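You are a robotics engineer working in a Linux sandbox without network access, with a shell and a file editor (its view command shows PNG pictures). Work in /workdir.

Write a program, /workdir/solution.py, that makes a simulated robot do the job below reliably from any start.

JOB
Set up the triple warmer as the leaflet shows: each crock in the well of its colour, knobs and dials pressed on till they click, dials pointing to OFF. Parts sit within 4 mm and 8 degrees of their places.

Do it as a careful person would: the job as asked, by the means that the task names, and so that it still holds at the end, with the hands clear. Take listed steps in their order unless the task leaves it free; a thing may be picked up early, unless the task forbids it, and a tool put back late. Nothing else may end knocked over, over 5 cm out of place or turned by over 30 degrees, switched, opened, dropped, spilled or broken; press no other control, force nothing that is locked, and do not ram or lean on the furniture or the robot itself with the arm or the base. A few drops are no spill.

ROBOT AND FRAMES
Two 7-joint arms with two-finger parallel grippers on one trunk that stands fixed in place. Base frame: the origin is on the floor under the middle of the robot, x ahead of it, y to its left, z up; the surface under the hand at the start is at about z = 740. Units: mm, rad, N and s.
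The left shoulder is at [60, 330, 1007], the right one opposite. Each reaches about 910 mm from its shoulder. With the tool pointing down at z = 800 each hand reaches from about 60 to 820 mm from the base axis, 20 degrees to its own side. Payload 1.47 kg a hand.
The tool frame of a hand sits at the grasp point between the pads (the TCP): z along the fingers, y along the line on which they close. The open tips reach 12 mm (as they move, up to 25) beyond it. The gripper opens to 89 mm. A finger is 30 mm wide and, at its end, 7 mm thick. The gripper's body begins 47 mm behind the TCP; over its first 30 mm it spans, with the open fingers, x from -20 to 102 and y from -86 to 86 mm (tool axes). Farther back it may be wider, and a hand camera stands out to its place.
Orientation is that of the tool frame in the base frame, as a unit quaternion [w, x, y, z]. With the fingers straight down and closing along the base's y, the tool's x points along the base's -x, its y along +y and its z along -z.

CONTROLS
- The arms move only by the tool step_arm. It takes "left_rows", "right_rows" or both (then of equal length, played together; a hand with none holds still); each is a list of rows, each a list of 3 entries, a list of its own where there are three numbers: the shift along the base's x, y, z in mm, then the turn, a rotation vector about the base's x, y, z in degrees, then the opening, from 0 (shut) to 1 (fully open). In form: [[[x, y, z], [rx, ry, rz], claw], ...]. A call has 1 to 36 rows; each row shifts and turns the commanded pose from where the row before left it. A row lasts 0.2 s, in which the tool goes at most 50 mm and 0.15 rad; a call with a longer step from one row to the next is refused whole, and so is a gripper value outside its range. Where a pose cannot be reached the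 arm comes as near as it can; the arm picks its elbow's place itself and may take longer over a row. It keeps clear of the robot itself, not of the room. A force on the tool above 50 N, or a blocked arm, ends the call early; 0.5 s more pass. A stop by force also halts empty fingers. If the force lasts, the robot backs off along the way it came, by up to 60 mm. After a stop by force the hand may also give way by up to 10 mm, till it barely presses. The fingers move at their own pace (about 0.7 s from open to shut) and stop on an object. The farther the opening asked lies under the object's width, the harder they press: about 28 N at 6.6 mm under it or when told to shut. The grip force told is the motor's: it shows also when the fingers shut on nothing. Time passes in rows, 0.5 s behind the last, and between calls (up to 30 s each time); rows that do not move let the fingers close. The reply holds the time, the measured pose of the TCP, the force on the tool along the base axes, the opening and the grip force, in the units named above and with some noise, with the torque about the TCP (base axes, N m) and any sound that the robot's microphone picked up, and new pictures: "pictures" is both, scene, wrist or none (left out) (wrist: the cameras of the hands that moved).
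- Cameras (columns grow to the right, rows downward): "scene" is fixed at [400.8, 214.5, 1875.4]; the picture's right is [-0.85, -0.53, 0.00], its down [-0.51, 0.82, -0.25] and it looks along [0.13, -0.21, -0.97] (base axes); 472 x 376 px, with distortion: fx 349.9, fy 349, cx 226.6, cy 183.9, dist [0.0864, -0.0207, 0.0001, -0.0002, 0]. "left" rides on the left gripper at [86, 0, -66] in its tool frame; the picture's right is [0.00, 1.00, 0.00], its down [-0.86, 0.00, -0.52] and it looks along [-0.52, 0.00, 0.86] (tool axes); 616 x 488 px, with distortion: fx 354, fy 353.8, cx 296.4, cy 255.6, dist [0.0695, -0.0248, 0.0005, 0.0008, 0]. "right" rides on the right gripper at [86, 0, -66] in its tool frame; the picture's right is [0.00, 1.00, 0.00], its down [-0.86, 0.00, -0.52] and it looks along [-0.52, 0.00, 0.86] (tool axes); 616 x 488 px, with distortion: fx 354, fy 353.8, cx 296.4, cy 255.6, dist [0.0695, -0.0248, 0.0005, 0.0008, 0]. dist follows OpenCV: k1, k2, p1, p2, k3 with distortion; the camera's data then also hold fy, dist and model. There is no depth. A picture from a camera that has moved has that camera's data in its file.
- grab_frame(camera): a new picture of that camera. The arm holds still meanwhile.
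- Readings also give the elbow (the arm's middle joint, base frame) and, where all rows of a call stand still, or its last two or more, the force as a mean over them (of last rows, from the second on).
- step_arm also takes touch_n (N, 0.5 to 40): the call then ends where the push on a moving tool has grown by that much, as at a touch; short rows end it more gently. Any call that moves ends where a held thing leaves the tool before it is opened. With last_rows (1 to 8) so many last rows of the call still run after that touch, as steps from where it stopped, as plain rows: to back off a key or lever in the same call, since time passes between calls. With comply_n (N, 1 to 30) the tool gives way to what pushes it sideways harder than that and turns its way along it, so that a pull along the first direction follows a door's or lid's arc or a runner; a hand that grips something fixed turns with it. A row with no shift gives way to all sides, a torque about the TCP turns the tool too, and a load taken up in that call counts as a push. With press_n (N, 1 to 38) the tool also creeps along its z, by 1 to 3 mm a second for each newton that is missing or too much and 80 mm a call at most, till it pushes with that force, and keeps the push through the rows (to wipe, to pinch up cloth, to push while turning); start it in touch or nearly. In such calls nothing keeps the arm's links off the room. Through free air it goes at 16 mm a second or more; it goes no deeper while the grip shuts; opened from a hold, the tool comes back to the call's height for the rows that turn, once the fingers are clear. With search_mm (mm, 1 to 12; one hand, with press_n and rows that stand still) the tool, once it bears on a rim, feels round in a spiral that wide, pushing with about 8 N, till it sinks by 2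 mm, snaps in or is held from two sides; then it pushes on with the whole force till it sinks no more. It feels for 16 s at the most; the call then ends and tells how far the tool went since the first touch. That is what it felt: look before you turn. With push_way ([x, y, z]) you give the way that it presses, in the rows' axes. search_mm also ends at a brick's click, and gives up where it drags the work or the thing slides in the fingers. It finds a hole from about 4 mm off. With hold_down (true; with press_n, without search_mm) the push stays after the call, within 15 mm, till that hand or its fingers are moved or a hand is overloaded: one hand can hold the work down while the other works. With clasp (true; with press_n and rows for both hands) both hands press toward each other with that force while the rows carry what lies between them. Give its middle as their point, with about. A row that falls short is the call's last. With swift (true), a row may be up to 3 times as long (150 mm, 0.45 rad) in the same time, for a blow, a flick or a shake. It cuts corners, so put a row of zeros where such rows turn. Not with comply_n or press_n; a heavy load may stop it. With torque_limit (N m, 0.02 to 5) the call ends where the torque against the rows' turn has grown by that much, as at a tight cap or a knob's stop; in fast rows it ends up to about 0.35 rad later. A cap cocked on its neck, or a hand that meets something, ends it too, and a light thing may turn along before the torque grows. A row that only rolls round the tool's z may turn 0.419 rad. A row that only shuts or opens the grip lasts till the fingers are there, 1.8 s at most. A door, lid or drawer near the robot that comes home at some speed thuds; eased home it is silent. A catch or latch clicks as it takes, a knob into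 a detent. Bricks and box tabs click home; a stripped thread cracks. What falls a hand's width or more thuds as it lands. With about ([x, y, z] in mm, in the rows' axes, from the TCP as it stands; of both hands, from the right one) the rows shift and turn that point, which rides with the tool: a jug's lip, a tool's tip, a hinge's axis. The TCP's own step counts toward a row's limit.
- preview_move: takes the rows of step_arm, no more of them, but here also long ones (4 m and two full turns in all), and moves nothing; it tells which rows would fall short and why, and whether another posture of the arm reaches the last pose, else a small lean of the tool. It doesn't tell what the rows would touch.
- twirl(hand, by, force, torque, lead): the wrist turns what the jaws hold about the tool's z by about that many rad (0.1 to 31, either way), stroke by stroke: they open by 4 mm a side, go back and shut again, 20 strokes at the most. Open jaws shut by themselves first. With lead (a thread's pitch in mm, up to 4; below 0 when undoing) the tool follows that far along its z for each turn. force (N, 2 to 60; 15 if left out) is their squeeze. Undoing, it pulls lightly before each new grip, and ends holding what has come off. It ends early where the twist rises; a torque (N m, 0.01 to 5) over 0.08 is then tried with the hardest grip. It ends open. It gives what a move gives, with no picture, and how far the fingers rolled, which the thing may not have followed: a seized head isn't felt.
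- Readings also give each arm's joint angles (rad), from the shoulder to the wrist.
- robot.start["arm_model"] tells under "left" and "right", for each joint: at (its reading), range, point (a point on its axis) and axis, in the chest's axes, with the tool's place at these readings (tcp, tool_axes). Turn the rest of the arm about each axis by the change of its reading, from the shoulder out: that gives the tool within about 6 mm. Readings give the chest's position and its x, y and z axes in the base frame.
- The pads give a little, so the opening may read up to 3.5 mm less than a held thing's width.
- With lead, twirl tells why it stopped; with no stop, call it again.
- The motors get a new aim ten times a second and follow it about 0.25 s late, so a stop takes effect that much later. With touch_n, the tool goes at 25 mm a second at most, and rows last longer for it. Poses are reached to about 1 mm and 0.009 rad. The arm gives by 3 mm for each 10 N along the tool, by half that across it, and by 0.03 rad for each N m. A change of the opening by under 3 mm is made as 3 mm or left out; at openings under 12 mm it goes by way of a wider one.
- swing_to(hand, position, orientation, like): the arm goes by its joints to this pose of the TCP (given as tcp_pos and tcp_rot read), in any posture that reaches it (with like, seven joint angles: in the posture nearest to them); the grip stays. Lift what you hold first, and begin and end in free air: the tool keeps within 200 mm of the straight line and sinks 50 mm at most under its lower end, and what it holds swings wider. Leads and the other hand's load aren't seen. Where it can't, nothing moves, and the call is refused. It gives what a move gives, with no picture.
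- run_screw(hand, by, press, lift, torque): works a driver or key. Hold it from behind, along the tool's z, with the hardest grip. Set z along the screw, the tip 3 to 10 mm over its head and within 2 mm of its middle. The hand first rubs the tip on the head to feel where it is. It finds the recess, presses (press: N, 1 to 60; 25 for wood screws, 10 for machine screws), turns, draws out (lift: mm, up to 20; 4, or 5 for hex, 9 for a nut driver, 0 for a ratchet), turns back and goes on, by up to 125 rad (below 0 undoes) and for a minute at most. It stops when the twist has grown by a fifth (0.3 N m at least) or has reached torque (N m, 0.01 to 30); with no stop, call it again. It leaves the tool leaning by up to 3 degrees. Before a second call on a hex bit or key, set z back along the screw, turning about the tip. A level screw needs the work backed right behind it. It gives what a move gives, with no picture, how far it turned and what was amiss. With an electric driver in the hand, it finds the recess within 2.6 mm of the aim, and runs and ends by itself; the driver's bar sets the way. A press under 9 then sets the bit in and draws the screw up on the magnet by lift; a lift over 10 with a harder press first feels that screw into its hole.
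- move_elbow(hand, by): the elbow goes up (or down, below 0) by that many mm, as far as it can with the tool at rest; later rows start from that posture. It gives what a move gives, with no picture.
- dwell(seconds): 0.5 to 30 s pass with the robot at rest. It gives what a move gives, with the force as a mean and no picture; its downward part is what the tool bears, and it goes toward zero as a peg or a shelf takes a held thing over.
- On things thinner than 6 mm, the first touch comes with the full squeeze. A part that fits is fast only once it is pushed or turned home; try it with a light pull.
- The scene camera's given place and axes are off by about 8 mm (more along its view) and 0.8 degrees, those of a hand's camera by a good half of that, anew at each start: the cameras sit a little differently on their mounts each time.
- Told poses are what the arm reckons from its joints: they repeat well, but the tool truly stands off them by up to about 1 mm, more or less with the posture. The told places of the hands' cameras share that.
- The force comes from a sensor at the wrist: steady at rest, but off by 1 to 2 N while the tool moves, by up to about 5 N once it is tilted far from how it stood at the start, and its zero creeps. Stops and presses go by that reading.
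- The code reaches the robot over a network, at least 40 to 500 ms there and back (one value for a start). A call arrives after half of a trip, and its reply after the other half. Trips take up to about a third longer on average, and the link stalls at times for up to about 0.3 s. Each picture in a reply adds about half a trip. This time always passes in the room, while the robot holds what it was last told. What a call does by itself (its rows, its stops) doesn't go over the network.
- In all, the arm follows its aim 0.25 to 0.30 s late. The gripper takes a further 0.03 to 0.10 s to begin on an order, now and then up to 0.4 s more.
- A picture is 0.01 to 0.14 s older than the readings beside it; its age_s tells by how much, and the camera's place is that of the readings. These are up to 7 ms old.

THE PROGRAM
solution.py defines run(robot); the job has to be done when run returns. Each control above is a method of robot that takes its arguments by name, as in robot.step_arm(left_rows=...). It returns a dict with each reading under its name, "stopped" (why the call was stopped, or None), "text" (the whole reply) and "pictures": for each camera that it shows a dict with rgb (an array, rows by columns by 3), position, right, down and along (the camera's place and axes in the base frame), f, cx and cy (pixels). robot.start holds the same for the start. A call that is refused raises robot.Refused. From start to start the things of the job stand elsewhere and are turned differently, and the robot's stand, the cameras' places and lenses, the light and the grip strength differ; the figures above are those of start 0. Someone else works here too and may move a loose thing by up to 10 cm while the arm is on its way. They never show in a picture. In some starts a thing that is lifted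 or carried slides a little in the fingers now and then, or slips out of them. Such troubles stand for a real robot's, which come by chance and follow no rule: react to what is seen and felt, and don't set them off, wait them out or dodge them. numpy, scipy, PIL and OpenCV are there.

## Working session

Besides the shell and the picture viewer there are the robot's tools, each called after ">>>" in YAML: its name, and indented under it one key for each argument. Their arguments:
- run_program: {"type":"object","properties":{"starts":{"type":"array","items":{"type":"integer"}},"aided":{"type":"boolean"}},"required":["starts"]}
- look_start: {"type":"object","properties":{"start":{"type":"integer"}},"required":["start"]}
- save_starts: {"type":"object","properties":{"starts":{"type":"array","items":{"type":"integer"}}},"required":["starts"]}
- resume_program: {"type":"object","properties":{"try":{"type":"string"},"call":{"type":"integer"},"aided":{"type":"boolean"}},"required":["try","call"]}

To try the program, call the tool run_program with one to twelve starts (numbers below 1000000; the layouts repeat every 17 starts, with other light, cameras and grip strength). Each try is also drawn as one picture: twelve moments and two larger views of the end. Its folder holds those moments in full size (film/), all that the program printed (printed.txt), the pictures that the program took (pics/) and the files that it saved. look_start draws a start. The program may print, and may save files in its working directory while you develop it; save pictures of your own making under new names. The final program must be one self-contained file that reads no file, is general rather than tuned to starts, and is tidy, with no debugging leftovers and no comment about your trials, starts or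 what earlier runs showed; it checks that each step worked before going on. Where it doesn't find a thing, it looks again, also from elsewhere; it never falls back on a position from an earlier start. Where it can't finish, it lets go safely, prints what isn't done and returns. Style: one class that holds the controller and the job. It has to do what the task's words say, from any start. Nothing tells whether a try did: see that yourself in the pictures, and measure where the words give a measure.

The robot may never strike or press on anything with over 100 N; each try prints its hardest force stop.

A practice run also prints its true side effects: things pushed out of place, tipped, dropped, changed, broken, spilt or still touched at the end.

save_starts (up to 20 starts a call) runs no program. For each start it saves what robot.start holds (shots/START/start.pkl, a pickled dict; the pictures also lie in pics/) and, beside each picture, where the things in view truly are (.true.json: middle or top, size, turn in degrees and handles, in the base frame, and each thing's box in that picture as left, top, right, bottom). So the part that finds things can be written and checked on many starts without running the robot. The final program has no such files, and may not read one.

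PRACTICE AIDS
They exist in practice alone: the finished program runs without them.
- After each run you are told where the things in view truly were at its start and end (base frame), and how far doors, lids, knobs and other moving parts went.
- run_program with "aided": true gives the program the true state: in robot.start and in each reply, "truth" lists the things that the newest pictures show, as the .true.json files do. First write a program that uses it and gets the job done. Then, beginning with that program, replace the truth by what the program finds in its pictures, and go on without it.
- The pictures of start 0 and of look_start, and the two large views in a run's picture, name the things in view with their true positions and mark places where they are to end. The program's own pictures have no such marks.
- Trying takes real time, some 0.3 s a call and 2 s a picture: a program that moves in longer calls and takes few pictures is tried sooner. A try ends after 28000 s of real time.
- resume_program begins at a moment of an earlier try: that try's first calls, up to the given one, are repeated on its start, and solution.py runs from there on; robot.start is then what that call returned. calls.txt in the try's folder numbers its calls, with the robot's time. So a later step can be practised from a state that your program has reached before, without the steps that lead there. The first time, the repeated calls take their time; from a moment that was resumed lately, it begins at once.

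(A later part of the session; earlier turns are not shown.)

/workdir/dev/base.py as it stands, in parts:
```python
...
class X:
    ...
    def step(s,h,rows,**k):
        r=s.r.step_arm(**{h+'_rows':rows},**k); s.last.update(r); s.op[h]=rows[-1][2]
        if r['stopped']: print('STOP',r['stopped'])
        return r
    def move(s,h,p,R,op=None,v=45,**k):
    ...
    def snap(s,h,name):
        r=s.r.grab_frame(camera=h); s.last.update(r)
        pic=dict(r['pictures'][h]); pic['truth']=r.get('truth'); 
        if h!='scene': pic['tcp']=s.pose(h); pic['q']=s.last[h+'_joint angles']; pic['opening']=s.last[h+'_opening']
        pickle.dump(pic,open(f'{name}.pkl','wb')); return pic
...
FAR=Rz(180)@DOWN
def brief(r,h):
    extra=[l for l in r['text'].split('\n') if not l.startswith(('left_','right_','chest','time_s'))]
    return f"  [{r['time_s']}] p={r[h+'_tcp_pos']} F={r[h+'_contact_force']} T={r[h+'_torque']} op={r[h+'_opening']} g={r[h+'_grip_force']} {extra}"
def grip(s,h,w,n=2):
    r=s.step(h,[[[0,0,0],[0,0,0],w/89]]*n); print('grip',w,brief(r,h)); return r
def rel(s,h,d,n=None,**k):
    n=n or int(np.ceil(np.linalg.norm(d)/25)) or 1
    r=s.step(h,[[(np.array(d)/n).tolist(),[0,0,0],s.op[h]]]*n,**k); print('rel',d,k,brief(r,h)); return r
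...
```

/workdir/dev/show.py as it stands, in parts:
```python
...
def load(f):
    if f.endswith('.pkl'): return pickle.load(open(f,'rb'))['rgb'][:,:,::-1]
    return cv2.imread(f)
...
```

```bash
cd /workdir; R=$(ls -d runs/*|tail -1); grep -v "^swing\|^move" $R/printed.txt | cut -c1-330 | head -120; grep -c REFUSED $R/printed.txt
```

```text
grip 70   [9.3] p=[334.5, 117.3, 899.6] F=[-0.2, 0.1, 0.0] T=[-0.02, -0.03, 0.0] op=70.0 g=0.0 ["left joints allow a turn about the tool's z of: [4.538, -3.142]"]
grip 0   [12.0] p=[334.7, 116.7, 830.5] F=[-0.3, 0.0, 0.3] T=[0.0, -0.05, 0.0] op=54.1 g=27.2 ["left joints allow a turn about the tool's z of: [3.84, -2.443]"]
rel [0, 0, 60] {}   [13.2] p=[335.6, 116.7, 890.7] F=[-0.1, 0.3, -0.6] T=[-0.05, -0.02, 0.0] op=54.1 g=27.9 ["left joints allow a turn about the tool's z of: [4.538, -3.142]"]
rel [0, 0, -5] {'touch_n': 8}   [25.9] p=[586.2, 112.4, 889.8] F=[-0.2, 0.0, 0.2] T=[-0.01, -0.04, 0.0] op=54.1 g=28.0 ["left joints allow a turn about the tool's z of: [4.014, -2.793]"]
rel [0, 0, -5] {'touch_n': 8}   [26.8] p=[585.8, 112.4, 884.1] F=[-0.2, 0.1, 0.0] T=[-0.01, -0.04, 0.0] op=54.1 g=27.8 ["left joints allow a turn about the tool's z of: [4.014, -2.793]"]
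rel [0, 0, -5] {'touch_n': 8}   [27.6] p=[586.1, 112.5, 879.9] F=[-0.3, -0.1, 0.0] T=[0.0, -0.06, 0.0] op=54.1 g=27.6 ["left joints allow a turn about the tool's z of: [4.014, -3.316]"]
rel [0, 0, -5] {'touch_n': 8}   [28.4] p=[585.9, 112.6, 874.3] F=[-0.4, 0.2, 0.0] T=[-0.04, -0.06, 0.0] op=54.1 g=27.6 ["left joints allow a turn about the tool's z of: [4.014, -3.316]"]
rel [0, 0, -5] {'touch_n': 8}   [29.2] p=[585.9, 112.5, 869.4] F=[-0.6, 0.0, 0.1] T=[-0.01, -0.09, 0.0] op=54.1 g=28.4 ["left joints allow a turn about the tool's z of: [4.014, -3.316]"]
rel [0, 0, -5] {'touch_n': 8}   [30.0] p=[586.2, 112.3, 868.5] F=[-2.8, 1.1, 6.5] T=[0.02, 0.12, 0.01] op=54.1 g=27.7 ["left joints allow a turn about the tool's z of: [4.014, -3.316]"]
STOP stopped in row 1 (left hand): the force on the tool changed by as much as was asked; the commanded pose now lies on the row's line, as far along as the tool got
rel [0, 0, -5] {'touch_n': 8}   [31.3] p=[586.1, 112.4, 868.5] F=[-0.5, 0.0, 0.7] T=[0.02, -0.04, 0.0] op=54.1 g=27.8 ["left joints allow a turn about the tool's z of: [4.014, -3.316]", "stopped in row 1 (left hand): the force on the tool changed by as much as was asked; the commanded pose now lies on the row's line, as far alon
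grip 70   [32.6] p=[586.1, 112.4, 868.5] F=[-0.5, -0.2, -0.1] T=[0.02, -0.08, 0.0] op=70.0 g=0.1 ["left joints allow a turn about the tool's z of: [4.014, -3.316]"]
rel [0, 0, 60] {}   [33.8] p=[585.3, 112.7, 928.2] F=[-0.4, -0.1, -0.6] T=[0.01, -0.06, 0.0] op=70.0 g=0.1 ["left joints allow a turn about the tool's z of: [3.665, -2.793]"]
grip 45   [37.2] p=[309.9, 240.4, 880.0] F=[-0.2, 0.0, 0.1] T=[-0.01, -0.04, 0.0] op=44.9 g=0.0 ["left joints allow a turn about the tool's z of: [4.887, -2.967]"]
grip 0   [39.7] p=[309.1, 240.2, 777.5] F=[-0.3, 0.1, 0.0] T=[-0.01, -0.04, 0.0] op=30.9 g=27.9 ["left joints allow a turn about the tool's z of: [4.712, -2.793]"]
rel [0, 0, 120] {}   [41.4] p=[309.4, 240.0, 897.1] F=[-0.2, 0.0, -0.4] T=[-0.01, -0.04, 0.0] op=30.9 g=27.9 ["left joints allow a turn about the tool's z of: [4.887, -2.967]"]
REFUSED it found no way there; nothing moved
rel [0, 0, -2] {}   [57.7] p=[437.6, 112.1, 849.1] F=[-0.2, -0.1, 0.0] T=[0.0, -0.03, 0.0] op=30.9 g=28.1 ["left joints allow a turn about the tool's z of: [3.665, -2.443]"]
rel [0, 0, -2] {}   [58.5] p=[437.5, 112.1, 847.1] F=[-0.3, 0.0, 0.0] T=[0.0, -0.05, 0.0] op=30.9 g=28.0 ["left joints allow a turn about the tool's z of: [3.665, -2.443]"]
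rel [0, 0, -2] {}   [59.3] p=[437.5, 112.4, 845.7] F=[-1.9, 0.9, 3.2] T=[0.01, 0.01, 0.0] op=30.9 g=27.8 ["left joints allow a turn about the tool's z of: [3.665, -2.443]"]
rel [0, 0, -2] {}   [60.1] p=[437.5, 112.4, 845.7] F=[-3.5, 1.5, 7.1] T=[0.05, 0.02, 0.0] op=30.9 g=28.0 ["left joints allow a turn about the tool's z of: [3.665, -2.443]"]
rel [0, 0, -2] {}   [61.0] p=[437.5, 112.4, 845.7] F=[-5.2, 2.7, 11.8] T=[0.07, 0.12, 0.0] op=30.9 g=28.6 ["left joints allow a turn about the tool's z of: [3.665, -2.443]"]
rel [0, 0, -2] {}   [61.8] p=[437.8, 112.4, 845.4] F=[-5.9, 3.4, 15.1] T=[0.11, 0.19, -0.01] op=30.9 g=28.0 ["left joints allow a turn about the tool's z of: [3.665, -2.443]"]
rel [0, 0, -2] {}   [62.7] p=[438.7, 112.1, 844.3] F=[-5.0, 3.5, 15.8] T=[0.08, 0.14, -0.02] op=30.9 g=27.9 ["left joints allow a turn about the tool's z of: [3.665, -2.443]"]
rel [0, 0, -2] {}   [63.5] p=[439.4, 112.2, 843.6] F=[-3.7, 3.2, 16.8] T=[0.12, 0.12, -0.02] op=30.9 g=27.3 ["left joints allow a turn about the tool's z of: [4.363, -2.443]"]
rel [0, 0, -2] {}   [64.3] p=[440.1, 112.1, 842.1] F=[-3.4, 5.0, 17.6] T=[0.15, 0.11, -0.03] op=30.9 g=27.8 ["left joints allow a turn about the tool's z of: [4.363, -2.443]"]
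rel [0, 0, -2] {}   [65.1] p=[440.2, 111.7, 841.6] F=[-3.7, 5.6, 20.8] T=[0.17, 0.15, -0.03] op=30.9 g=27.7 ["left joints allow a turn about the tool's z of: [4.363, -2.443]"]
rel [0, 0, -2] {}   [65.9] p=[440.6, 111.8, 841.0] F=[-5.5, 6.5, 24.2] T=[0.21, 0.17, -0.03] op=30.9 g=28.0 ["left joints allow a turn about the tool's z of: [4.363, -2.443]"]
rel [0, 0, -2] {}   [66.7] p=[440.8, 111.7, 840.1] F=[-5.9, 7.1, 25.8] T=[0.21, 0.19, -0.03] op=30.9 g=27.6 ["left joints allow a turn about the tool's z of: [4.363, -2.443]"]
grip 45   [68.5] p=[441.3, 111.7, 839.4] F=[-0.3, -0.2, 0.2] T=[0.03, -0.04, 0.0] op=44.9 g=0.1 ["left joints allow a turn about the tool's z of: [3.665, -2.443]"]
rel [0, 0, 60] {}   [69.7] p=[437.0, 112.0, 886.8] F=[-0.1, -0.1, -0.1] T=[0.02, -0.02, 0.0] op=44.9 g=0.1 ["left joints allow a turn about the tool's z of: [3.491, -2.443]"]
grip 35   [74.0] p=[454.5, 314.3, 899.8] F=[-0.3, 0.0, 0.1] T=[0.0, -0.05, 0.0] op=34.7 g=0.1 ["left joints allow a turn about the tool's z of: [3.142, -2.967]"]
grip 0   [76.4] p=[453.6, 313.3, 820.5] F=[-0.1, -0.2, 0.7] T=[-0.19, -0.05, 0.04] op=13.6 g=28.2 ["left joints allow a turn about the tool's z of: [2.967, -2.967]"]
rel [0, 0, 120] {}   [78.0] p=[452.8, 313.8, 940.3] F=[-0.2, 0.1, -3.0] T=[0.11, -0.04, 0.0] op=13.6 g=27.4 ["left joints allow a turn about the tool's z of: [3.142, -3.142]"]
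rel [0, 0, 0] {}   [79.2] p=[453.1, 313.7, 940.1] F=[-0.4, 0.0, -2.9] T=[0.12, -0.06, 0.0] op=13.6 g=28.3 ["left joints allow a turn about the tool's z of: [3.142, -3.142]"]
rel [0, 0, -8] {'touch_n': 8}   [93.6] p=[516.2, 153.5, 886.9] F=[-0.4, 0.0, -2.8] T=[0.11, -0.05, 0.0] op=13.6 g=27.7 ["left joints allow a turn about the tool's z of: [3.491, -2.618]"]
rel [0, 0, -8] {'touch_n': 8}   [94.5] p=[516.2, 153.5, 879.9] F=[-0.3, 0.1, -3.0] T=[0.11, -0.03, 0.0] op=13.6 g=27.1 ["left joints allow a turn about the tool's z of: [3.491, -2.793]"]
rel [0, 0, -8] {'touch_n': 8}   [95.4] p=[516.4, 153.9, 871.9] F=[-0.3, 0.1, -2.9] T=[0.11, -0.05, 0.0] op=13.6 g=28.1 ["left joints allow a turn about the tool's z of: [3.491, -2.793]"]
rel [0, 0, -8] {'touch_n': 8}   [96.3] p=[516.2, 154.1, 863.4] F=[-0.4, 0.0, -2.8] T=[0.11, -0.06, 0.0] op=13.6 g=27.7 ["left joints allow a turn about the tool's z of: [3.491, -2.793]"]
rel [0, 0, -8] {'touch_n': 8}   [97.3] p=[516.1, 154.3, 855.9] F=[-0.1, 0.0, -2.8] T=[0.12, -0.02, 0.0] op=13.6 g=27.9 ["left joints allow a turn about the tool's z of: [3.491, -2.793]"]
rel [0, 0, -8] {'touch_n': 8}   [98.2] p=[516.8, 154.1, 847.6] F=[-0.4, -0.2, -2.7] T=[0.14, -0.06, 0.0] op=13.6 g=27.6 ["left joints allow a turn about the tool's z of: [3.491, -2.793]"]
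rel [0, 0, -8] {'touch_n': 8}   [99.1] p=[516.6, 153.7, 839.6] F=[-0.5, 0.1, -3.1] T=[0.1, -0.07, 0.0] op=13.6 g=28.3 ["left joints allow a turn about the tool's z of: [4.014, -2.793]"]
rel [0, 0, -8] {'touch_n': 8}   [100.0] p=[517.2, 153.9, 833.7] F=[-0.4, 1.2, 1.4] T=[-0.11, 0.06, -0.04] op=13.6 g=28.8 ["left joints allow a turn about the tool's z of: [4.014, -2.793]"]
STOP stopped in row 1 (left hand): the force on the tool changed by as much as was asked; the commanded pose now lies on the row's line, as far along as the tool got
rel [0, 0, -8] {'touch_n': 8}   [101.1] p=[517.2, 154.0, 833.2] F=[-0.3, 0.3, -1.6] T=[0.05, -0.02, -0.01] op=13.6 g=27.7 ["left joints allow a turn about the tool's z of: [4.014, -2.793]", "stopped in row 1 (left hand): the force on the tool changed by as much as was asked; the commanded pose now lies on the row's line, as far 
grip 25   [102.4] p=[516.8, 153.9, 833.3] F=[-0.2, -0.2, 0.3] T=[0.01, -0.05, 0.0] op=25.2 g=0.2 ["left joints allow a turn about the tool's z of: [4.014, -2.793]"]
rel [0, 0, 80] {}   [103.8] p=[516.4, 154.2, 913.1] F=[-0.1, 0.0, -0.1] T=[-0.01, -0.02, 0.0] op=25.2 g=0.2 ["left joints allow a turn about the tool's z of: [3.491, -2.618]"]
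grip 35   [108.9] p=[490.7, -277.7, 880.4] F=[-0.2, -0.3, 0.3] T=[0.04, -0.03, 0.01] op=34.7 g=0.1 ["right joints allow a turn about the tool's z of: [2.793, -3.142]"]
grip 0   [112.1] p=[491.1, -276.1, 791.1] F=[-0.6, -0.3, -0.1] T=[0.03, -0.08, 0.02] op=12.9 g=27.9 ["right joints allow a turn about the tool's z of: [3.665, -3.316]"]
rel [0, 0, 120] {}   [113.7] p=[491.1, -276.5, 911.5] F=[-0.8, -0.2, -0.2] T=[0.05, -0.11, 0.01] op=12.9 g=27.4 ["right joints allow a turn about the tool's z of: [2.793, -3.142]"]
rel [0, 0, 0] {}   [114.9] p=[491.2, -276.4, 911.1] F=[-0.4, -0.5, -0.6] T=[0.08, -0.07, 0.01] op=12.9 g=28.1 ["right joints allow a turn about the tool's z of: [2.793, -3.142]"]
REFUSED it found no way there; nothing moved
rel [0, 0, -8] {'touch_n': 4}   [132.6] p=[518.7, 112.2, 886.1] F=[-0.2, -0.2, -0.3] T=[0.04, -0.02, 0.02] op=12.9 g=28.1 ["right joints allow a turn about the tool's z of: [2.618, -4.189]"]
rel [0, 0, -8] {'touch_n': 4}   [133.5] p=[518.8, 112.4, 877.9] F=[-0.5, -0.2, -0.4] T=[0.02, -0.08, 0.0] op=12.9 g=27.4 ["right joints allow a turn about the tool's z of: [2.618, -4.189]"]
rel [0, 0, -8] {'touch_n': 4}   [134.5] p=[518.5, 112.3, 871.2] F=[-0.2, -0.7, -0.1] T=[-0.03, -0.05, 0.0] op=12.9 g=27.9 ["right joints allow a turn about the tool's z of: [2.618, -4.189]"]
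STOP stopped in row 1 (right hand): the force on the tool changed by as much as was asked; the commanded pose now lies on the row's line, as far along as the tool got
rel [0, 0, -8] {'touch_n': 4}   [135.5] p=[518.3, 112.2, 871.0] F=[-0.4, -0.6, 0.3] T=[0.08, -0.06, 0.02] op=12.9 g=27.5 ["right joints allow a turn about the tool's z of: [2.618, -4.189]", "stopped in row 1 (right hand): the force on the tool changed by as much as was asked; the commanded pose now lies on the row's line, as far
grip 35   [136.8] p=[518.4, 112.2, 871.0] F=[-0.1, 0.0, 0.4] T=[0.01, -0.01, 0.01] op=34.7 g=0.1 ["right joints allow a turn about the tool's z of: [2.618, -4.189]"]
rel [0, 0, 80] {}   [138.2] p=[518.6, 112.6, 950.5] F=[-0.3, 0.0, 0.0] T=[0.0, -0.04, 0.01] op=34.7 g=0.0 ["right joints allow a turn about the tool's z of: [2.443, -4.014]"]
grip 45   [142.7] p=[380.0, -245.6, 899.9] F=[-0.1, -0.3, 0.2] T=[0.05, -0.02, 0.01] op=44.9 g=0.2 ["right joints allow a turn about the tool's z of: [5.236, -2.618]"]
grip 0   [145.2] p=[379.9, -246.3, 783.1] F=[-0.2, 0.0, 0.2] T=[0.01, -0.04, 0.01] op=29.6 g=27.1 ["right joints allow a turn about the tool's z of: [4.363, -1.745]"]
rel [0, 0, 120] {}   [147.6] p=[379.5, -246.1, 902.4] F=[-0.5, -0.2, -0.1] T=[0.03, -0.07, 0.0] op=29.6 g=28.0 ["right joints allow a turn about the tool's z of: [5.236, -2.618]"]
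REFUSED it found no way there; nothing moved
STOP stopped in row 1 (right hand): the force on the tool changed by as much as was asked; the commanded pose now lies on the row's line, as far along as the tool got
rel [0, 0, -40] {'touch_n': 2}   [166.5] p=[518.1, 112.6, 887.9] F=[-0.1, -0.3, 0.1] T=[0.06, -0.01, 0.01] op=29.6 g=28.1 ["right joints allow a turn about the tool's z of: [2.443, -4.189]", "stopped in row 1 (right hand): the force on the tool changed by as much as was asked; the commanded pose now lies on the row's line, as fa
rel [0, 0, -2] {}   [167.3] p=[518.6, 112.7, 885.9] F=[-0.1, 0.0, -0.1] T=[0.01, -0.01, 0.01] op=29.6 g=28.0 ["right joints allow a turn about the tool's z of: [2.443, -4.189]"]
rel [0, 0, -2] {}   [168.1] p=[518.3, 112.7, 883.6] F=[-0.1, -0.3, 0.0] T=[0.05, -0.01, 0.01] op=29.6 g=27.9 ["right joints allow a turn about the tool's z of: [2.443, -4.189]"]
rel [0, 0, -2] {}   [168.9] p=[518.3, 112.7, 882.8] F=[-0.1, 0.0, 0.0] T=[0.01, -0.01, 0.01] op=29.6 g=27.6 ["right joints allow a turn about the tool's z of: [2.443, -4.189]"]
rel [0, 0, -2] {}   [169.7] p=[518.3, 112.5, 880.2] F=[-0.4, 0.0, -0.2] T=[0.01, -0.06, 0.01] op=29.6 g=27.8 ["right joints allow a turn about the tool's z of: [2.443, -4.189]"]
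rel [0, 0, -2] {}   [170.5] p=[518.2, 112.5, 878.5] F=[-0.2, 0.1, 0.2] T=[-0.01, -0.02, 0.02] op=29.6 g=28.2 ["right joints allow a turn about the tool's z of: [2.443, -4.189]"]
rel [0, 0, -2] {}   [171.3] p=[518.4, 112.7, 878.4] F=[-0.7, -0.6, 3.2] T=[-0.02, -0.02, 0.02] op=29.6 g=27.9 ["right joints allow a turn about the tool's z of: [2.443, -4.189]"]
rel [0, 0, -2] {}   [172.1] p=[518.7, 113.0, 878.3] F=[-1.4, -1.4, 5.6] T=[-0.06, 0.01, 0.02] op=29.6 g=27.9 ["right joints allow a turn about the tool's z of: [2.443, -4.189]"]
rel [0, 0, -2] {}   [172.9] p=[519.0, 113.2, 878.1] F=[-2.7, -1.8, 8.2] T=[-0.05, -0.02, 0.02] op=29.6 g=27.9 ["right joints allow a turn about the tool's z of: [2.443, -4.189]"]
rel [0, 0, -2] {}   [173.9] p=[519.2, 113.3, 878.0] F=[-3.1, -2.5, 10.9] T=[-0.11, 0.09, 0.02] op=29.6 g=27.9 ["right joints allow a turn about the tool's z of: [2.618, -4.189]"]
rel [0, 0, -2] {}   [174.8] p=[519.2, 113.4, 878.0] F=[-3.6, -3.7, 13.3] T=[-0.11, 0.05, 0.02] op=29.6 g=27.9 ["right joints allow a turn about the tool's z of: [2.618, -4.189]"]
rel [0, 0, -2] {}   [175.6] p=[519.3, 113.5, 878.0] F=[-4.2, -4.6, 16.2] T=[-0.16, 0.12, 0.03] op=29.6 g=28.0 ["right joints allow a turn about the tool's z of: [2.618, -4.189]"]
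rel [0, 0, -2] {}   [176.3] p=[519.4, 113.5, 878.2] F=[-5.3, -5.4, 19.0] T=[-0.22, 0.15, 0.03] op=29.6 g=28.0 ["right joints allow a turn about the tool's z of: [2.618, -4.189]"]
grip 45   [178.5] p=[519.3, 113.4, 878.4] F=[-0.1, -0.2, 0.3] T=[0.04, -0.01, 0.02] op=44.9 g=0.1 ["right joints allow a turn about the tool's z of: [2.443, -4.189]"]
rel [0, 0, 80] {}   [179.9] p=[518.5, 112.7, 944.1] F=[-0.5, -0.3, 0.2] T=[0.04, -0.07, 0.0] op=44.9 g=0.0 ["right joints allow a turn about the tool's z of: [2.443, -4.189]"]
grip 50   [184.0] p=[367.6, -131.2, 900.0] F=[-0.2, -0.1, 0.1] T=[0.02, -0.02, 0.01] op=50.0 g=0.0 ["right joints allow a turn about the tool's z of: [4.189, -2.094]"]
grip 0   [186.7] p=[368.2, -132.9, 810.6] F=[0.0, -0.3, 0.2] T=[0.03, -0.04, 0.02] op=33.7 g=27.6 ["right joints allow a turn about the tool's z of: [4.014, -1.92]"]
rel [0, 0, 120] {}   [188.3] p=[367.6, -132.9, 930.6] F=[-0.2, 0.0, -0.3] T=[0.0, -0.04, 0.01] op=33.7 g=27.7 ["right joints allow a turn about the tool's z of: [4.887, -2.094]"]
STOP stopped in row 2 (right hand): the force on the tool changed by as much as was asked; the commanded pose now lies on the row's line, as far along as the tool got
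rel [0, 0, -50] {'touch_n': 6}   [208.9] p=[442.5, -67.5, 843.5] F=[0.0, -0.2, 0.3] T=[-0.05, -0.02, 0.01] op=33.7 g=27.6 ["right joints allow a turn about the tool's z of: [2.443, -3.665]", "stopped in row 2 (right hand): the force on the tool changed by as much as was asked; the commanded pose now lies on the row's line, as fa
grip 50   [210.2] p=[442.1, -67.8, 843.1] F=[-0.1, 0.1, 0.3] T=[-0.02, -0.02, 0.0] op=49.6 g=0.0 ["right joints allow a turn about the tool's z of: [2.443, -3.665]"]
rel [0, 0, 80] {}   [211.7] p=[442.0, -67.9, 923.6] F=[-0.1, 0.0, 0.1] T=[-0.01, -0.01, 0.01] op=49.6 g=0.1 ["right joints allow a turn about the tool's z of: [2.443, -3.665]"]
[{'name': 'triple warmer', 'centre': [505.0, -8.0, 780.0], 'size': [370.0, 190.0, 80.0], 'yaw': -90.0, 'tilt': 0, 'foot_top_z': [740.0, 820.0]}, {'name': 'small red crock', 'centre': [519.0, 113.0, 799.0], 'size': [102.0, 102.0, 75.0], 'yaw': -92.0, 'tilt': 0, 'foot_top_z': [762.0, 837.0]}, {'name': 'small lid', 'centre': [395.0
3
```

```bash
cd /workdir; R=runs/006_start1; python3 - <<'E'
import pickle,cv2,numpy as np
R='runs/006_start1/'
def crop(n,r0,r1,c0,c1,s):
    im=pickle.load(open(R+n+'.pkl','rb'))['rgb'][::-1,::-1,::-1]
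    im=cv2.resize(im[r0:r1,c0:c1],(400,400),interpolation=cv2.INTER_CUBIC); cv2.putText(im,n,(5,20),0,.6,(0,255,255),2); return im
rows=[]
for a in (['rest_side','rest_side2','dial_side','crock_side','crock_side2'],['lid_side','knob_side','cup_side','cup_under','dial_in']):
    rows.append(np.hstack([crop(n,130,410,180,460,1) if n!='dial_in' else crop(n,0,340,150,490,1) for n in a]))
rows.append(np.hstack([crop(n,0,340,150,490,1) for n in ['rest_own','dial_own','lid_own','knob_own','cup_own']]))
rows.append(np.hstack([crop(n,0,488,64,552,1) for n in ['crock_own','rest_in','dial_done','lid_done','all']]))
cv2.imwrite('dev/a.jpg',np.vstack(rows))
E
```

```text
(no output)
```

View /workdir/dev/a.jpg

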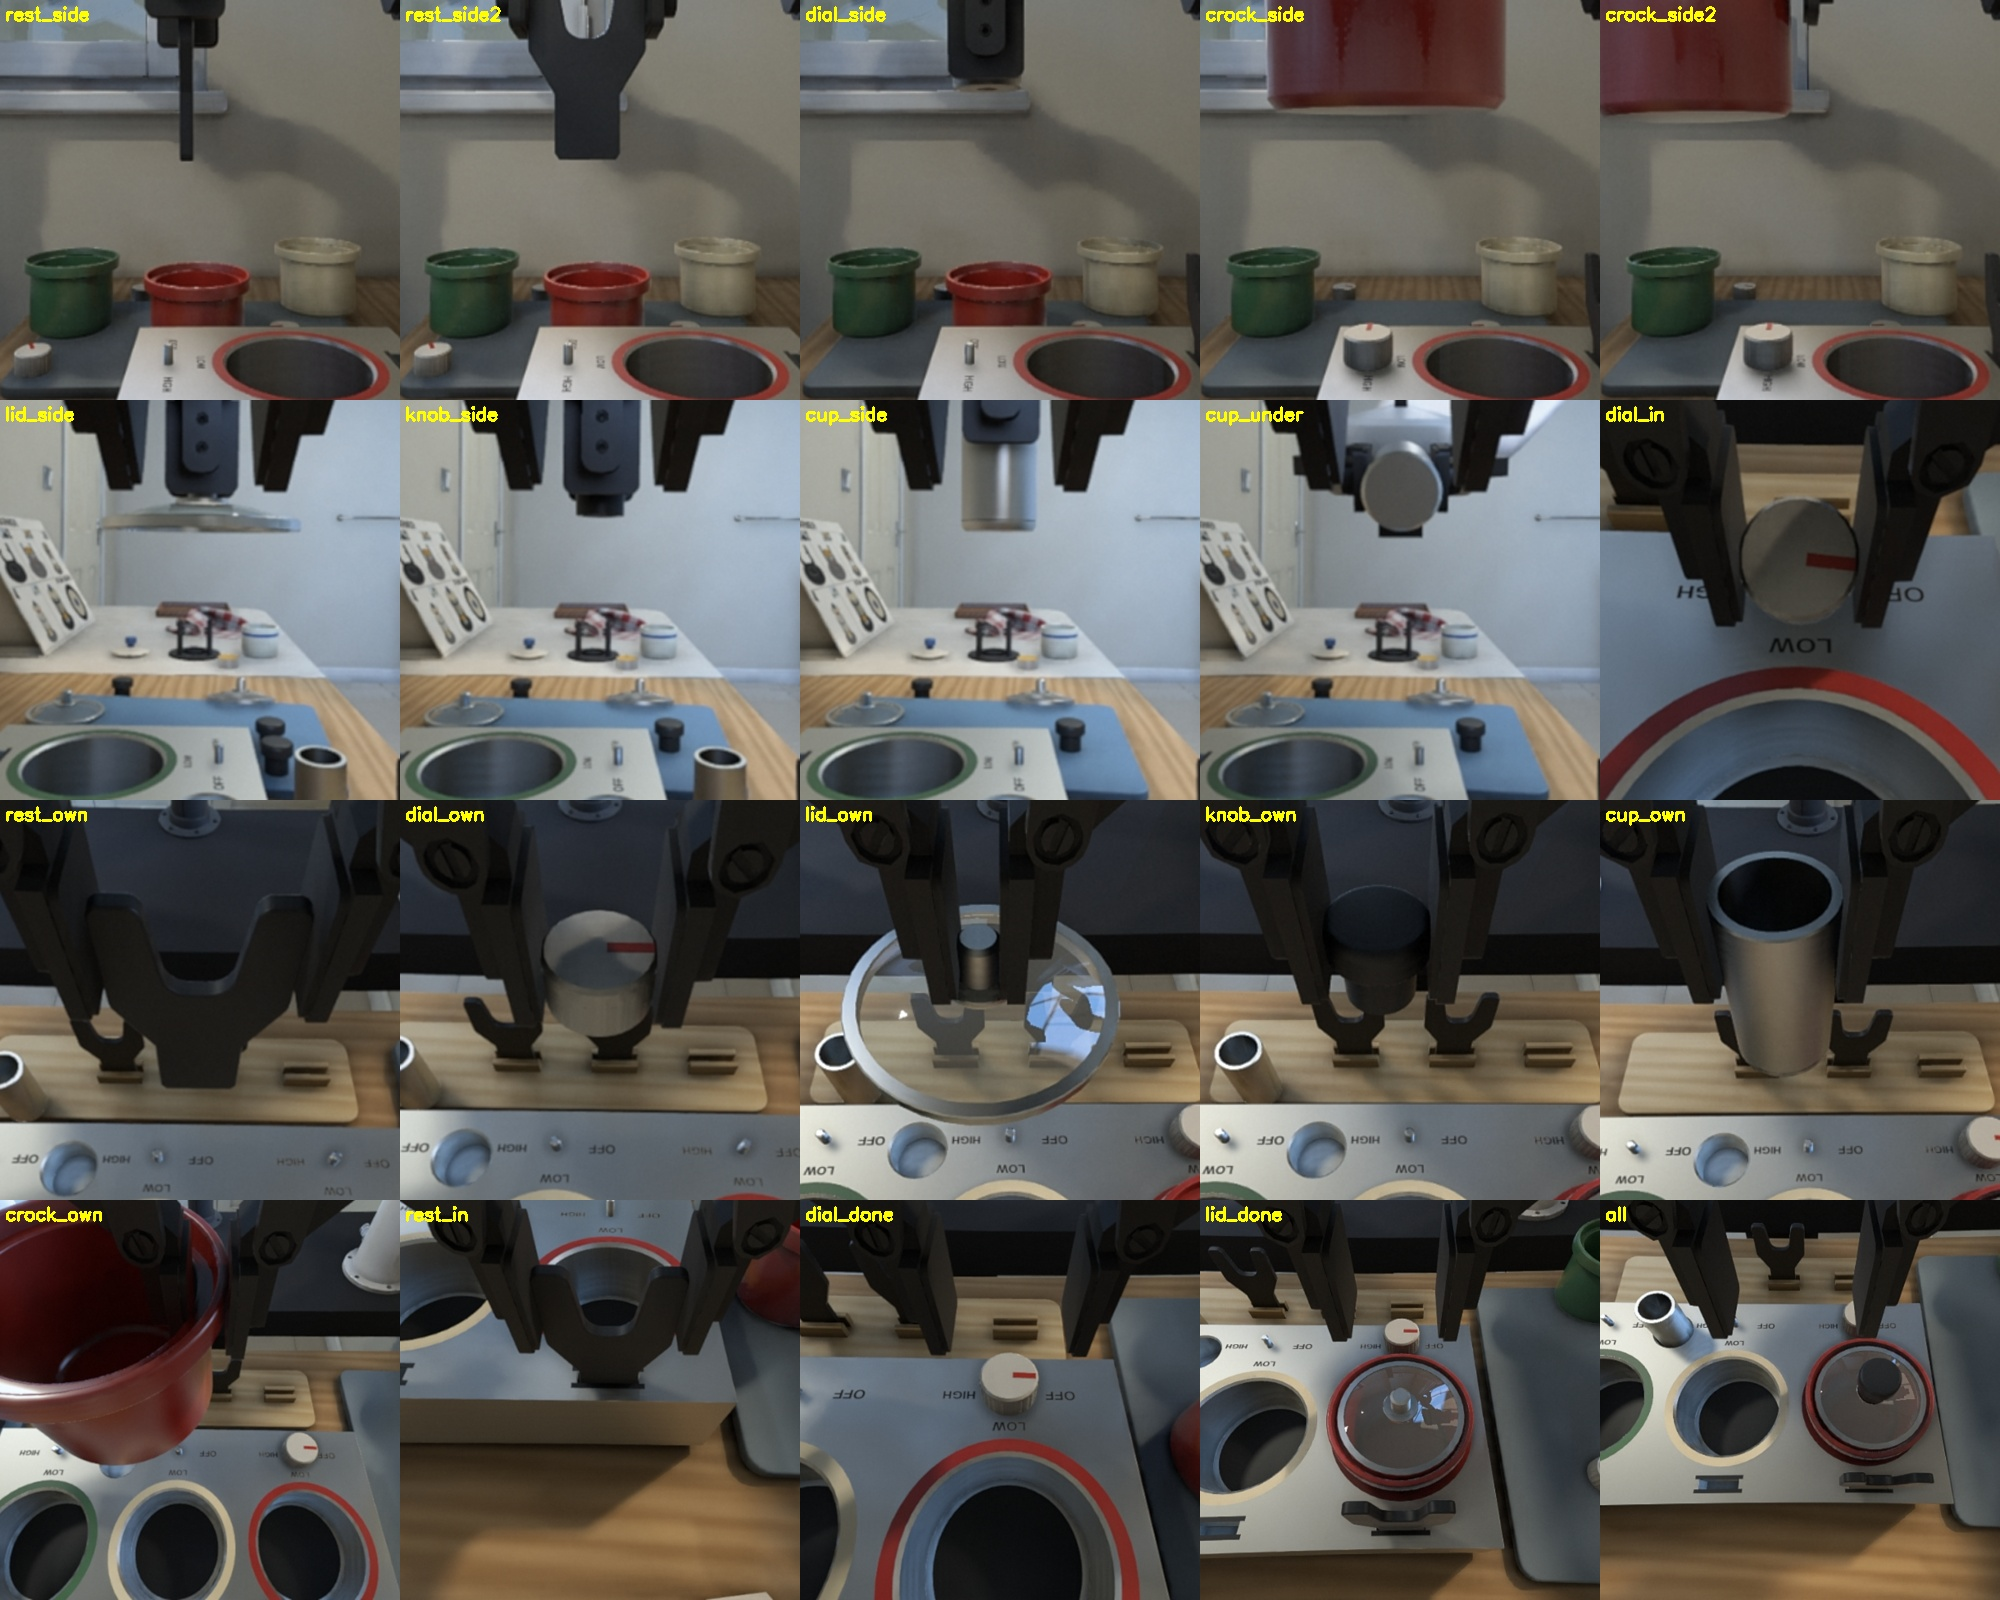

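```bash
cd /workdir; sed -i "s/if not l.startswith(('left_','right_','chest','time_s'))\]/if not l.startswith(('left_','right_','chest','time_s','left joints','right joints','stopped in'))]/; s/print('STOP',r\['stopped'\])/print('STOP',r['stopped'][:90])/" dev/base.py; cat > dev/e5.py <<'E'
def run(robot):
    x=X(robot); L,R='left','right'
    x.move(R,[519,113,960],FAR,op=0); x.grip(R,0); x.move(R,[519,113,905],FAR); x.rel(R,[0,0,-20],touch_n=3)
    for f in (10,20,30,38):
        r=x.rel(R,[0,0,0],n=8,press_n=f)
    print(r['text'][-300:],[k for k in r if k not in robot.start])
    x.rel(R,[0,0,80]); x.move(R,[436,112,940],FAR); x.move(R,[436,112,860],FAR); x.rel(R,[0,0,-20],touch_n=3)
    for f in (10,20,30,38):
        r=x.rel(R,[0,0,0],n=8,press_n=f)
    x.rel(R,[0,0,80]); x.grip(R,45); x.move(R,[436,112,837],FAR); x.grip(R,0)
    r=x.step(R,[[[0,0,0],[0,0,3],0]]*4,torque_limit=0.15); print(brief(r,R),r['right_tcp_rot'])
    x.snap(R,'turned'); print([t for t in x.last['truth'] if t['centre'][2]>810])
    r=x.rel(R,[0,0,6]);r=x.rel(R,[0,0,6]); x.snap(R,'pulled'); print([t for t in x.last['truth'] if t['centre'][2]>810 and 'dial' in t['name']])
    x.grip(R,45); x.rel(R,[0,0,80])
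E
cat dev/base.py dev/e5.py > solution.py; tail -2 runs/006_start1/calls.txt
```

```text
164 214.0 s step_arm
165 214.0 s grab_frame
```

>>> resume_program:
  try: "006_start1"
  call: 168
  aided: true

```text
refused: call: 1 to 165 in that try
```

```bash
cd /workdir; R=$(ls -d runs/*|tail -1); grep -v "^swing\|^move" $R/printed.txt | cut -c1-1000 | head -20
```

```text
grip 70   [9.3] p=[334.5, 117.3, 899.6] F=[-0.2, 0.1, 0.0] T=[-0.02, -0.03, 0.0] op=70.0 g=0.0 ["left joints allow a turn about the tool's z of: [4.538, -3.142]"]
grip 0   [12.0] p=[334.7, 116.7, 830.5] F=[-0.3, 0.0, 0.3] T=[0.0, -0.05, 0.0] op=54.1 g=27.2 ["left joints allow a turn about the tool's z of: [3.84, -2.443]"]
rel [0, 0, 60] {}   [13.2] p=[335.6, 116.7, 890.7] F=[-0.1, 0.3, -0.6] T=[-0.05, -0.02, 0.0] op=54.1 g=27.9 ["left joints allow a turn about the tool's z of: [4.538, -3.142]"]
rel [0, 0, -5] {'touch_n': 8}   [25.9] p=[586.2, 112.4, 889.8] F=[-0.2, 0.0, 0.2] T=[-0.01, -0.04, 0.0] op=54.1 g=28.0 ["left joints allow a turn about the tool's z of: [4.014, -2.793]"]
rel [0, 0, -5] {'touch_n': 8}   [26.8] p=[585.8, 112.4, 884.1] F=[-0.2, 0.1, 0.0] T=[-0.01, -0.04, 0.0] op=54.1 g=27.8 ["left joints allow a turn about the tool's z of: [4.014, -2.793]"]
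rel [0, 0, -5] {'touch_n': 8}   [27.6] p=[586.1, 112.5, 879.9] F=[-0.3, -0.1, 0.0] T=[0.0, -0.06, 0.0] op=54.1 g=27.6 ["left joints allow a turn about the tool's z of: [4.014, -3.316]"]
rel [0, 0, -5] {'touch_n': 8}   [28.4] p=[585.9, 112.6, 874.3] F=[-0.4, 0.2, 0.0] T=[-0.04, -0.06, 0.0] op=54.1 g=27.6 ["left joints allow a turn about the tool's z of: [4.014, -3.316]"]
rel [0, 0, -5] {'touch_n': 8}   [29.2] p=[585.9, 112.5, 869.4] F=[-0.6, 0.0, 0.1] T=[-0.01, -0.09, 0.0] op=54.1 g=28.4 ["left joints allow a turn about the tool's z of: [4.014, -3.316]"]
rel [0, 0, -5] {'touch_n': 8}   [30.0] p=[586.2, 112.3, 868.5] F=[-2.8, 1.1, 6.5] T=[0.02, 0.12, 0.01] op=54.1 g=27.7 ["left joints allow a turn about the tool's z of: [4.014, -3.316]"]
STOP stopped in row 1 (left hand): the force on the tool changed by as much as was asked; the commanded pose now lies on the row's line, as far along as the tool got
rel [0, 0, -5] {'touch_n': 8}   [31.3] p=[586.1, 112.4, 868.5] F=[-0.5, 0.0, 0.7] T=[0.02, -0.04, 0.0] op=54.1 g=27.8 ["left joints allow a turn about the tool's z of: [4.014, -3.316]", "stopped in row 1 (left hand): the force on the tool changed by as much as was asked; the commanded pose now lies on the row's line, as far along as the tool got"]
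grip 70   [32.6] p=[586.1, 112.4, 868.5] F=[-0.5, -0.2, -0.1] T=[0.02, -0.08, 0.0] op=70.0 g=0.1 ["left joints allow a turn about the tool's z of: [4.014, -3.316]"]
rel [0, 0, 60] {}   [33.8] p=[585.3, 112.7, 928.2] F=[-0.4, -0.1, -0.6] T=[0.01, -0.06, 0.0] op=70.0 g=0.1 ["left joints allow a turn about the tool's z of: [3.665, -2.793]"]
grip 45   [37.2] p=[309.9, 240.4, 880.0] F=[-0.2, 0.0, 0.1] T=[-0.01, -0.04, 0.0] op=44.9 g=0.0 ["left joints allow a turn about the tool's z of: [4.887, -2.967]"]
grip 0   [39.7] p=[309.1, 240.2, 777.5] F=[-0.3, 0.1, 0.0] T=[-0.01, -0.04, 0.0] op=30.9 g=27.9 ["left joints allow a turn about the tool's z of: [4.712, -2.793]"]
rel [0, 0, 120] {}   [41.4] p=[309.4, 240.0, 897.1] F=[-0.2, 0.0, -0.4] T=[-0.01, -0.04, 0.0] op=30.9 g=27.9 ["left joints allow a turn about the tool's z of: [4.887, -2.967]"]
REFUSED it found no way there; nothing moved
rel [0, 0, -2] {}   [57.7] p=[437.6, 112.1, 849.1] F=[-0.2, -0.1, 0.0] T=[0.0, -0.03, 0.0] op=30.9 g=28.1 ["left joints allow a turn about the tool's z of: [3.665, -2.443]"]
rel [0, 0, -2] {}   [58.5] p=[437.5, 112.1, 847.1] F=[-0.3, 0.0, 0.0] T=[0.0, -0.05, 0.0] op=30.9 g=28.0 ["left joints allow a turn about the tool's z of: [3.665, -2.443]"]
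rel [0, 0, -2] {}   [59.3] p=[437.5, 112.4, 845.7] F=[-1.9, 0.9, 3.2] T=[0.01, 0.01, 0.0] op=30.9 g=27.8 ["left joints allow a turn about the tool's z of: [3.665, -2.443]"]
```

>>> resume_program:
  try: "006_start1"
  call: 165
  aided: true

```text
start 1: the program ran to its end; ended at 247 s after 27 calls; force stops 0; side effects: none; picture: runs/007_start1/film.png
truly, at the start (base frame, mm): triple warmer middle [505.0, -8.0, 780.0], turned -90.0 degrees; small red crock middle [454.0, 270.0, 787.0], turned -91.0 degrees; small lid middle [395.0, -455.0, 763.0], turned -44.0 degrees; lid rest middle [335.0, 117.0, 792.0], turned -90.0 degrees; small cream crock middle [601.0, 409.0, 787.0], turned -170.0 degrees; small lid middle [491.0, -277.0, 764.0], turned -85.0 degrees; lid rest middle [335.0, 32.0, 792.0], turned -90.0 degrees; small green crock middle [317.0, 351.0, 787.0], turned 26.0 degrees; small lid middle [606.0, -387.0, 764.0], turned -113.0 degrees; lid rest middle [335.0, -53.0, 792.0], turned -90.0 degrees; spoon cup middle [368.0, -132.0, 781.0], turned 38.0 degrees; lid knob middle [378.0, -298.0, 763.0], turned 71.0 degrees; grey dial middle [310.0, 240.0, 759.0], turned -62.0 degrees; lid knob middle [555.0, -482.0, 753.0], turned 146.0 degrees; grey dial middle [381.0, 472.0, 749.0], turned 144.0 degrees; lid knob middle [380.0, -246.0, 763.0], turned -40.0 degrees
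truly, at the end (base frame, mm): triple warmer middle [504.0, -8.0, 780.0], turned -89.0 degrees; small red crock middle [516.0, 113.0, 799.0], turned -90.0 degrees; small lid middle [395.0, -455.0, 763.0], turned -44.0 degrees; lid rest middle [584.0, 113.0, 831.0], turned -89.0 degrees; small cream crock middle [601.0, 409.0, 787.0], turned -170.0 degrees; small lid middle [516.0, 113.0, 844.0], turned -85.0 degrees; lid rest middle [335.0, 32.0, 792.0], turned -90.0 degrees; small green crock middle [317.0, 351.0, 787.0], turned 26.0 degrees; lid rest middle [335.0, -53.0, 792.0], turned -90.0 degrees; spoon cup middle [443.0, -69.0, 814.0], turned -51.0 degrees; lid knob middle [378.0, -298.0, 763.0], turned 71.0 degrees; grey dial middle [433.0, 111.0, 817.0], turned -91.0 degrees; grey dial middle [381.0, 472.0, 749.0], turned 144.0 degrees; lid knob middle [516.0, 113.0, 858.0], turned -130.0 degrees; grey dial middle [541.0, 293.0, 759.0], turned 11.0 degrees; slotted board middle [335.0, -8.0, 751.0], turned -90.0 degrees
ch_n': 3}   [226.8] p=[436.1, 112.8, 851.1] F=[0.0, -0.2, 1.3] T=[0.01, -0.01, 0.01] op=0.0 g=21.9 []
rel [0, 0, 0] {'press_n': 10}   [229.1] p=[436.3, 113.1, 850.9] F=[-1.1, -2.2, 9.2] T=[-0.02, 0.01, 0.02] op=0.0 g=21.2 []
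rel [0, 0, 0] {'press_n': 20}   [231.3] p=[436.1, 112.8, 849.9] F=[-6.6, -7.9, 20.2] T=[-0.2, 0.2, 0.04] op=0.0 g=21.9 ['heard: snap']
rel [0, 0, 0] {'press_n': 30}   [233.5] p=[436.1, 112.9, 849.8] F=[-10.7, -13.3, 30.4] T=[-0.34, 0.26, 0.07] op=0.0 g=22.3 []
rel [0, 0, 0] {'press_n': 38}   [235.7] p=[436.1, 112.9, 849.8] F=[-12.4, -15.1, 37.9] T=[-0.39, 0.38, 0.12] op=0.0 g=22.7 []
rel [0, 0, 80] {}   [237.1] p=[435.2, 112.3, 907.1] F=[-0.2, -0.1, 0.0] T=[0.01, -0.03, 0.02] op=0.0 g=22.4 []
grip 45   [238.5] p=[435.3, 112.5, 906.6] F=[-0.1, 0.0, 0.2] T=[0.01, -0.01, 0.02] op=45.2 g=0.0 []
move right [436 112 837] err [ 0.2 -0.1 -0.4] [-0.11  0.23 -0.11] F [-0.1, -0.1, -0.1] t 239.7
grip 0   [241.4] p=[436.4, 112.1, 837.0] F=[-0.4, 0.1, -0.1] T=[-0.04, -0.05, 0.02] op=30.9 g=28.1 []
STOP stopped in row 2 (right hand): the torque grew by the amount asked; the commanded pose is 
  [242.3] p=[436.5, 112.1, 837.0] F=[0.0, 0.0, -0.1] T=[-0.02, -0.06, 0.37] op=30.9 g=27.9 [] [0.001, 1.0, 0.009, -0.002]
[{'name': 'lid rest', 'centre': [587.0, 113.0, 830.0], 'size': [54.0, 6.0, 85.0], 'yaw': -90.0, 'tilt': 0, 'foot_top_z': [788.0, 873.0]}, {'name': 'small lid', 'centre': [521.0, 114.0, 844.0], 'size': [89.0, 89.0, 28.0], 'yaw': -85.0, 'tilt': 0, 'foot_top_z': [830.0, 858.0]}, {'name': 'spoon cup', 'centre': [443.0, -67.0, 814.0], 'size': [34.0, 34.0, 62.0], 'yaw': -52.0, 'tilt': 0, 'foot_top_z': [783.0, 845.0]}, {'name': 'grey dial', 'centre': [436.0, 112.0, 817.0], 'size': [31.0, 31.0, 18.0], 'yaw': -92.0, 'tilt': 0, 'foot_top_z': [808.0, 826.0]}, {'name': 'lid knob', 'centre': [521.0, 114.0, 858.0], 'size': [30.0, 30.0, 27.0], 'yaw': -130.0, 'tilt': 0, 'foot_top_z': [844.0, 871.0]}]
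rel [0, 0, 6] {}   [243.2] p=[436.0, 111.9, 837.0] F=[2.6, 3.5, -9.7] T=[0.12, -0.1, 0.3] op=30.9 g=27.4 []
rel [0, 0, 6] {}   [244.0] p=[435.7, 110.3, 842.6] F=[-0.6, -1.4, -12.5] T=[0.02, 0.05, 0.18] op=30.9 g=28.0 []
[{'name': 'grey dial', 'centre': [435.0, 110.0, 823.0], 'size': [31.0, 31.0, 18.0], 'yaw': -91.0, 'tilt': 2, 'foot_top_z': [813.0, 832.0]}]
grip 45   [246.0] p=[436.3, 110.5, 843.4] F=[0.0, 0.1, 0.2] T=[-0.03, 0.0, 0.01] op=45.2 g=0.1 []
rel [0, 0, 80] {}   [247.4] p=[435.8, 111.9, 929.2] F=[-0.2, -0.3, 0.2] T=[0.04, -0.05, 0.0] op=45.2 g=0.1 []
```

```bash
cd /workdir; R=$(ls -d runs/*|tail -1); echo $R; grep -v "^swing\|^move" $R/printed.txt | cut -c1-900 | head -24
```

```text
runs/007_start1
grip 0   [210.4] p=[518.9, 112.0, 960.6] F=[-0.4, 0.1, 0.1] T=[-0.02, -0.06, 0.02] op=0.0 g=22.4 []
STOP stopped in row 1 (right hand): the force on the tool changed by as much as was asked; the 
rel [0, 0, -20] {'touch_n': 3}   [213.0] p=[519.3, 113.4, 895.2] F=[-0.3, 0.0, 0.9] T=[-0.02, -0.06, 0.01] op=0.0 g=22.1 []
rel [0, 0, 0] {'press_n': 10}   [215.2] p=[519.4, 113.6, 895.1] F=[-3.9, -3.9, 10.1] T=[-0.1, 0.05, 0.01] op=0.0 g=22.3 []
rel [0, 0, 0] {'press_n': 20}   [217.4] p=[519.5, 113.7, 895.1] F=[-7.3, -8.0, 19.8] T=[-0.19, 0.24, 0.01] op=0.0 g=21.8 []
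rel [0, 0, 0] {'press_n': 30}   [219.6] p=[519.5, 113.8, 895.0] F=[-11.3, -12.1, 29.5] T=[-0.29, 0.37, 0.03] op=0.0 g=22.1 []
rel [0, 0, 0] {'press_n': 38}   [221.8] p=[519.6, 113.8, 895.0] F=[-13.4, -13.5, 37.2] T=[-0.37, 0.45, 0.03] op=0.0 g=22.0 []
rip_force: 22.0
right_joint angles: [0.672, 0.649, 0.133, 1.346, -0.082, 1.148, 0.81]
right_elbow: [227.0, -189.1, 1208.9]
right joints allow a turn about the tool's z of: [2.443, -4.189]
chest position: [-0.9, -0.3, 1007.0]
chest axes: [[1.0, 0.0, 0.001], [0.0, 1.0, 0.0005], [-0.001, -0.0005, 1.0]] ['left_mean force', 'right_mean force', "right joints allow a turn about the tool's z of"]
rel [0, 0, 80] {}   [223.4] p=[519.0, 113.6, 947.8] F=[0.2, -0.1, 0.1] T=[0.02, 0.03, 0.02] op=0.0 g=22.9 []
STOP stopped in row 1 (right hand): the force on the tool changed by as much as was asked; the 
rel [0, 0, -20] {'touch_n': 3}   [226.8] p=[436.1, 112.8, 851.1] F=[0.0, -0.2, 1.3] T=[0.01, -0.01, 0.01] op=0.0 g=21.9 []
rel [0, 0, 0] {'press_n': 10}   [229.1] p=[436.3, 113.1, 850.9] F=[-1.1, -2.2, 9.2] T=[-0.02, 0.01, 0.02] op=0.0 g=21.2 []
rel [0, 0, 0] {'press_n': 20}   [231.3] p=[436.1, 112.8, 849.9] F=[-6.6, -7.9, 20.2] T=[-0.2, 0.2, 0.04] op=0.0 g=21.9 ['heard: snap']
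rel [0, 0, 0] {'press_n': 30}   [233.5] p=[436.1, 112.9, 849.8] F=[-10.7, -13.3, 30.4] T=[-0.34, 0.26, 0.07] op=0.0 g=22.3 []
rel [0, 0, 0] {'press_n': 38}   [235.7] p=[436.1, 112.9, 849.8] F=[-12.4, -15.1, 37.9] T=[-0.39, 0.38, 0.12] op=0.0 g=22.7 []
rel [0, 0, 80] {}   [237.1] p=[435.2, 112.3, 907.1] F=[-0.2, -0.1, 0.0] T=[0.01, -0.03, 0.02] op=0.0 g=22.4 []
grip 45   [238.5] p=[435.3, 112.5, 906.6] F=[-0.1, 0.0, 0.2] T=[0.01, -0.01, 0.02] op=45.2 g=0.0 []
grip 0   [241.4] p=[436.4, 112.1, 837.0] F=[-0.4, 0.1, -0.1] T=[-0.04, -0.05, 0.02] op=30.9 g=28.1 []
STOP stopped in row 2 (right hand): the torque grew by the amount asked; the commanded pose is 
```

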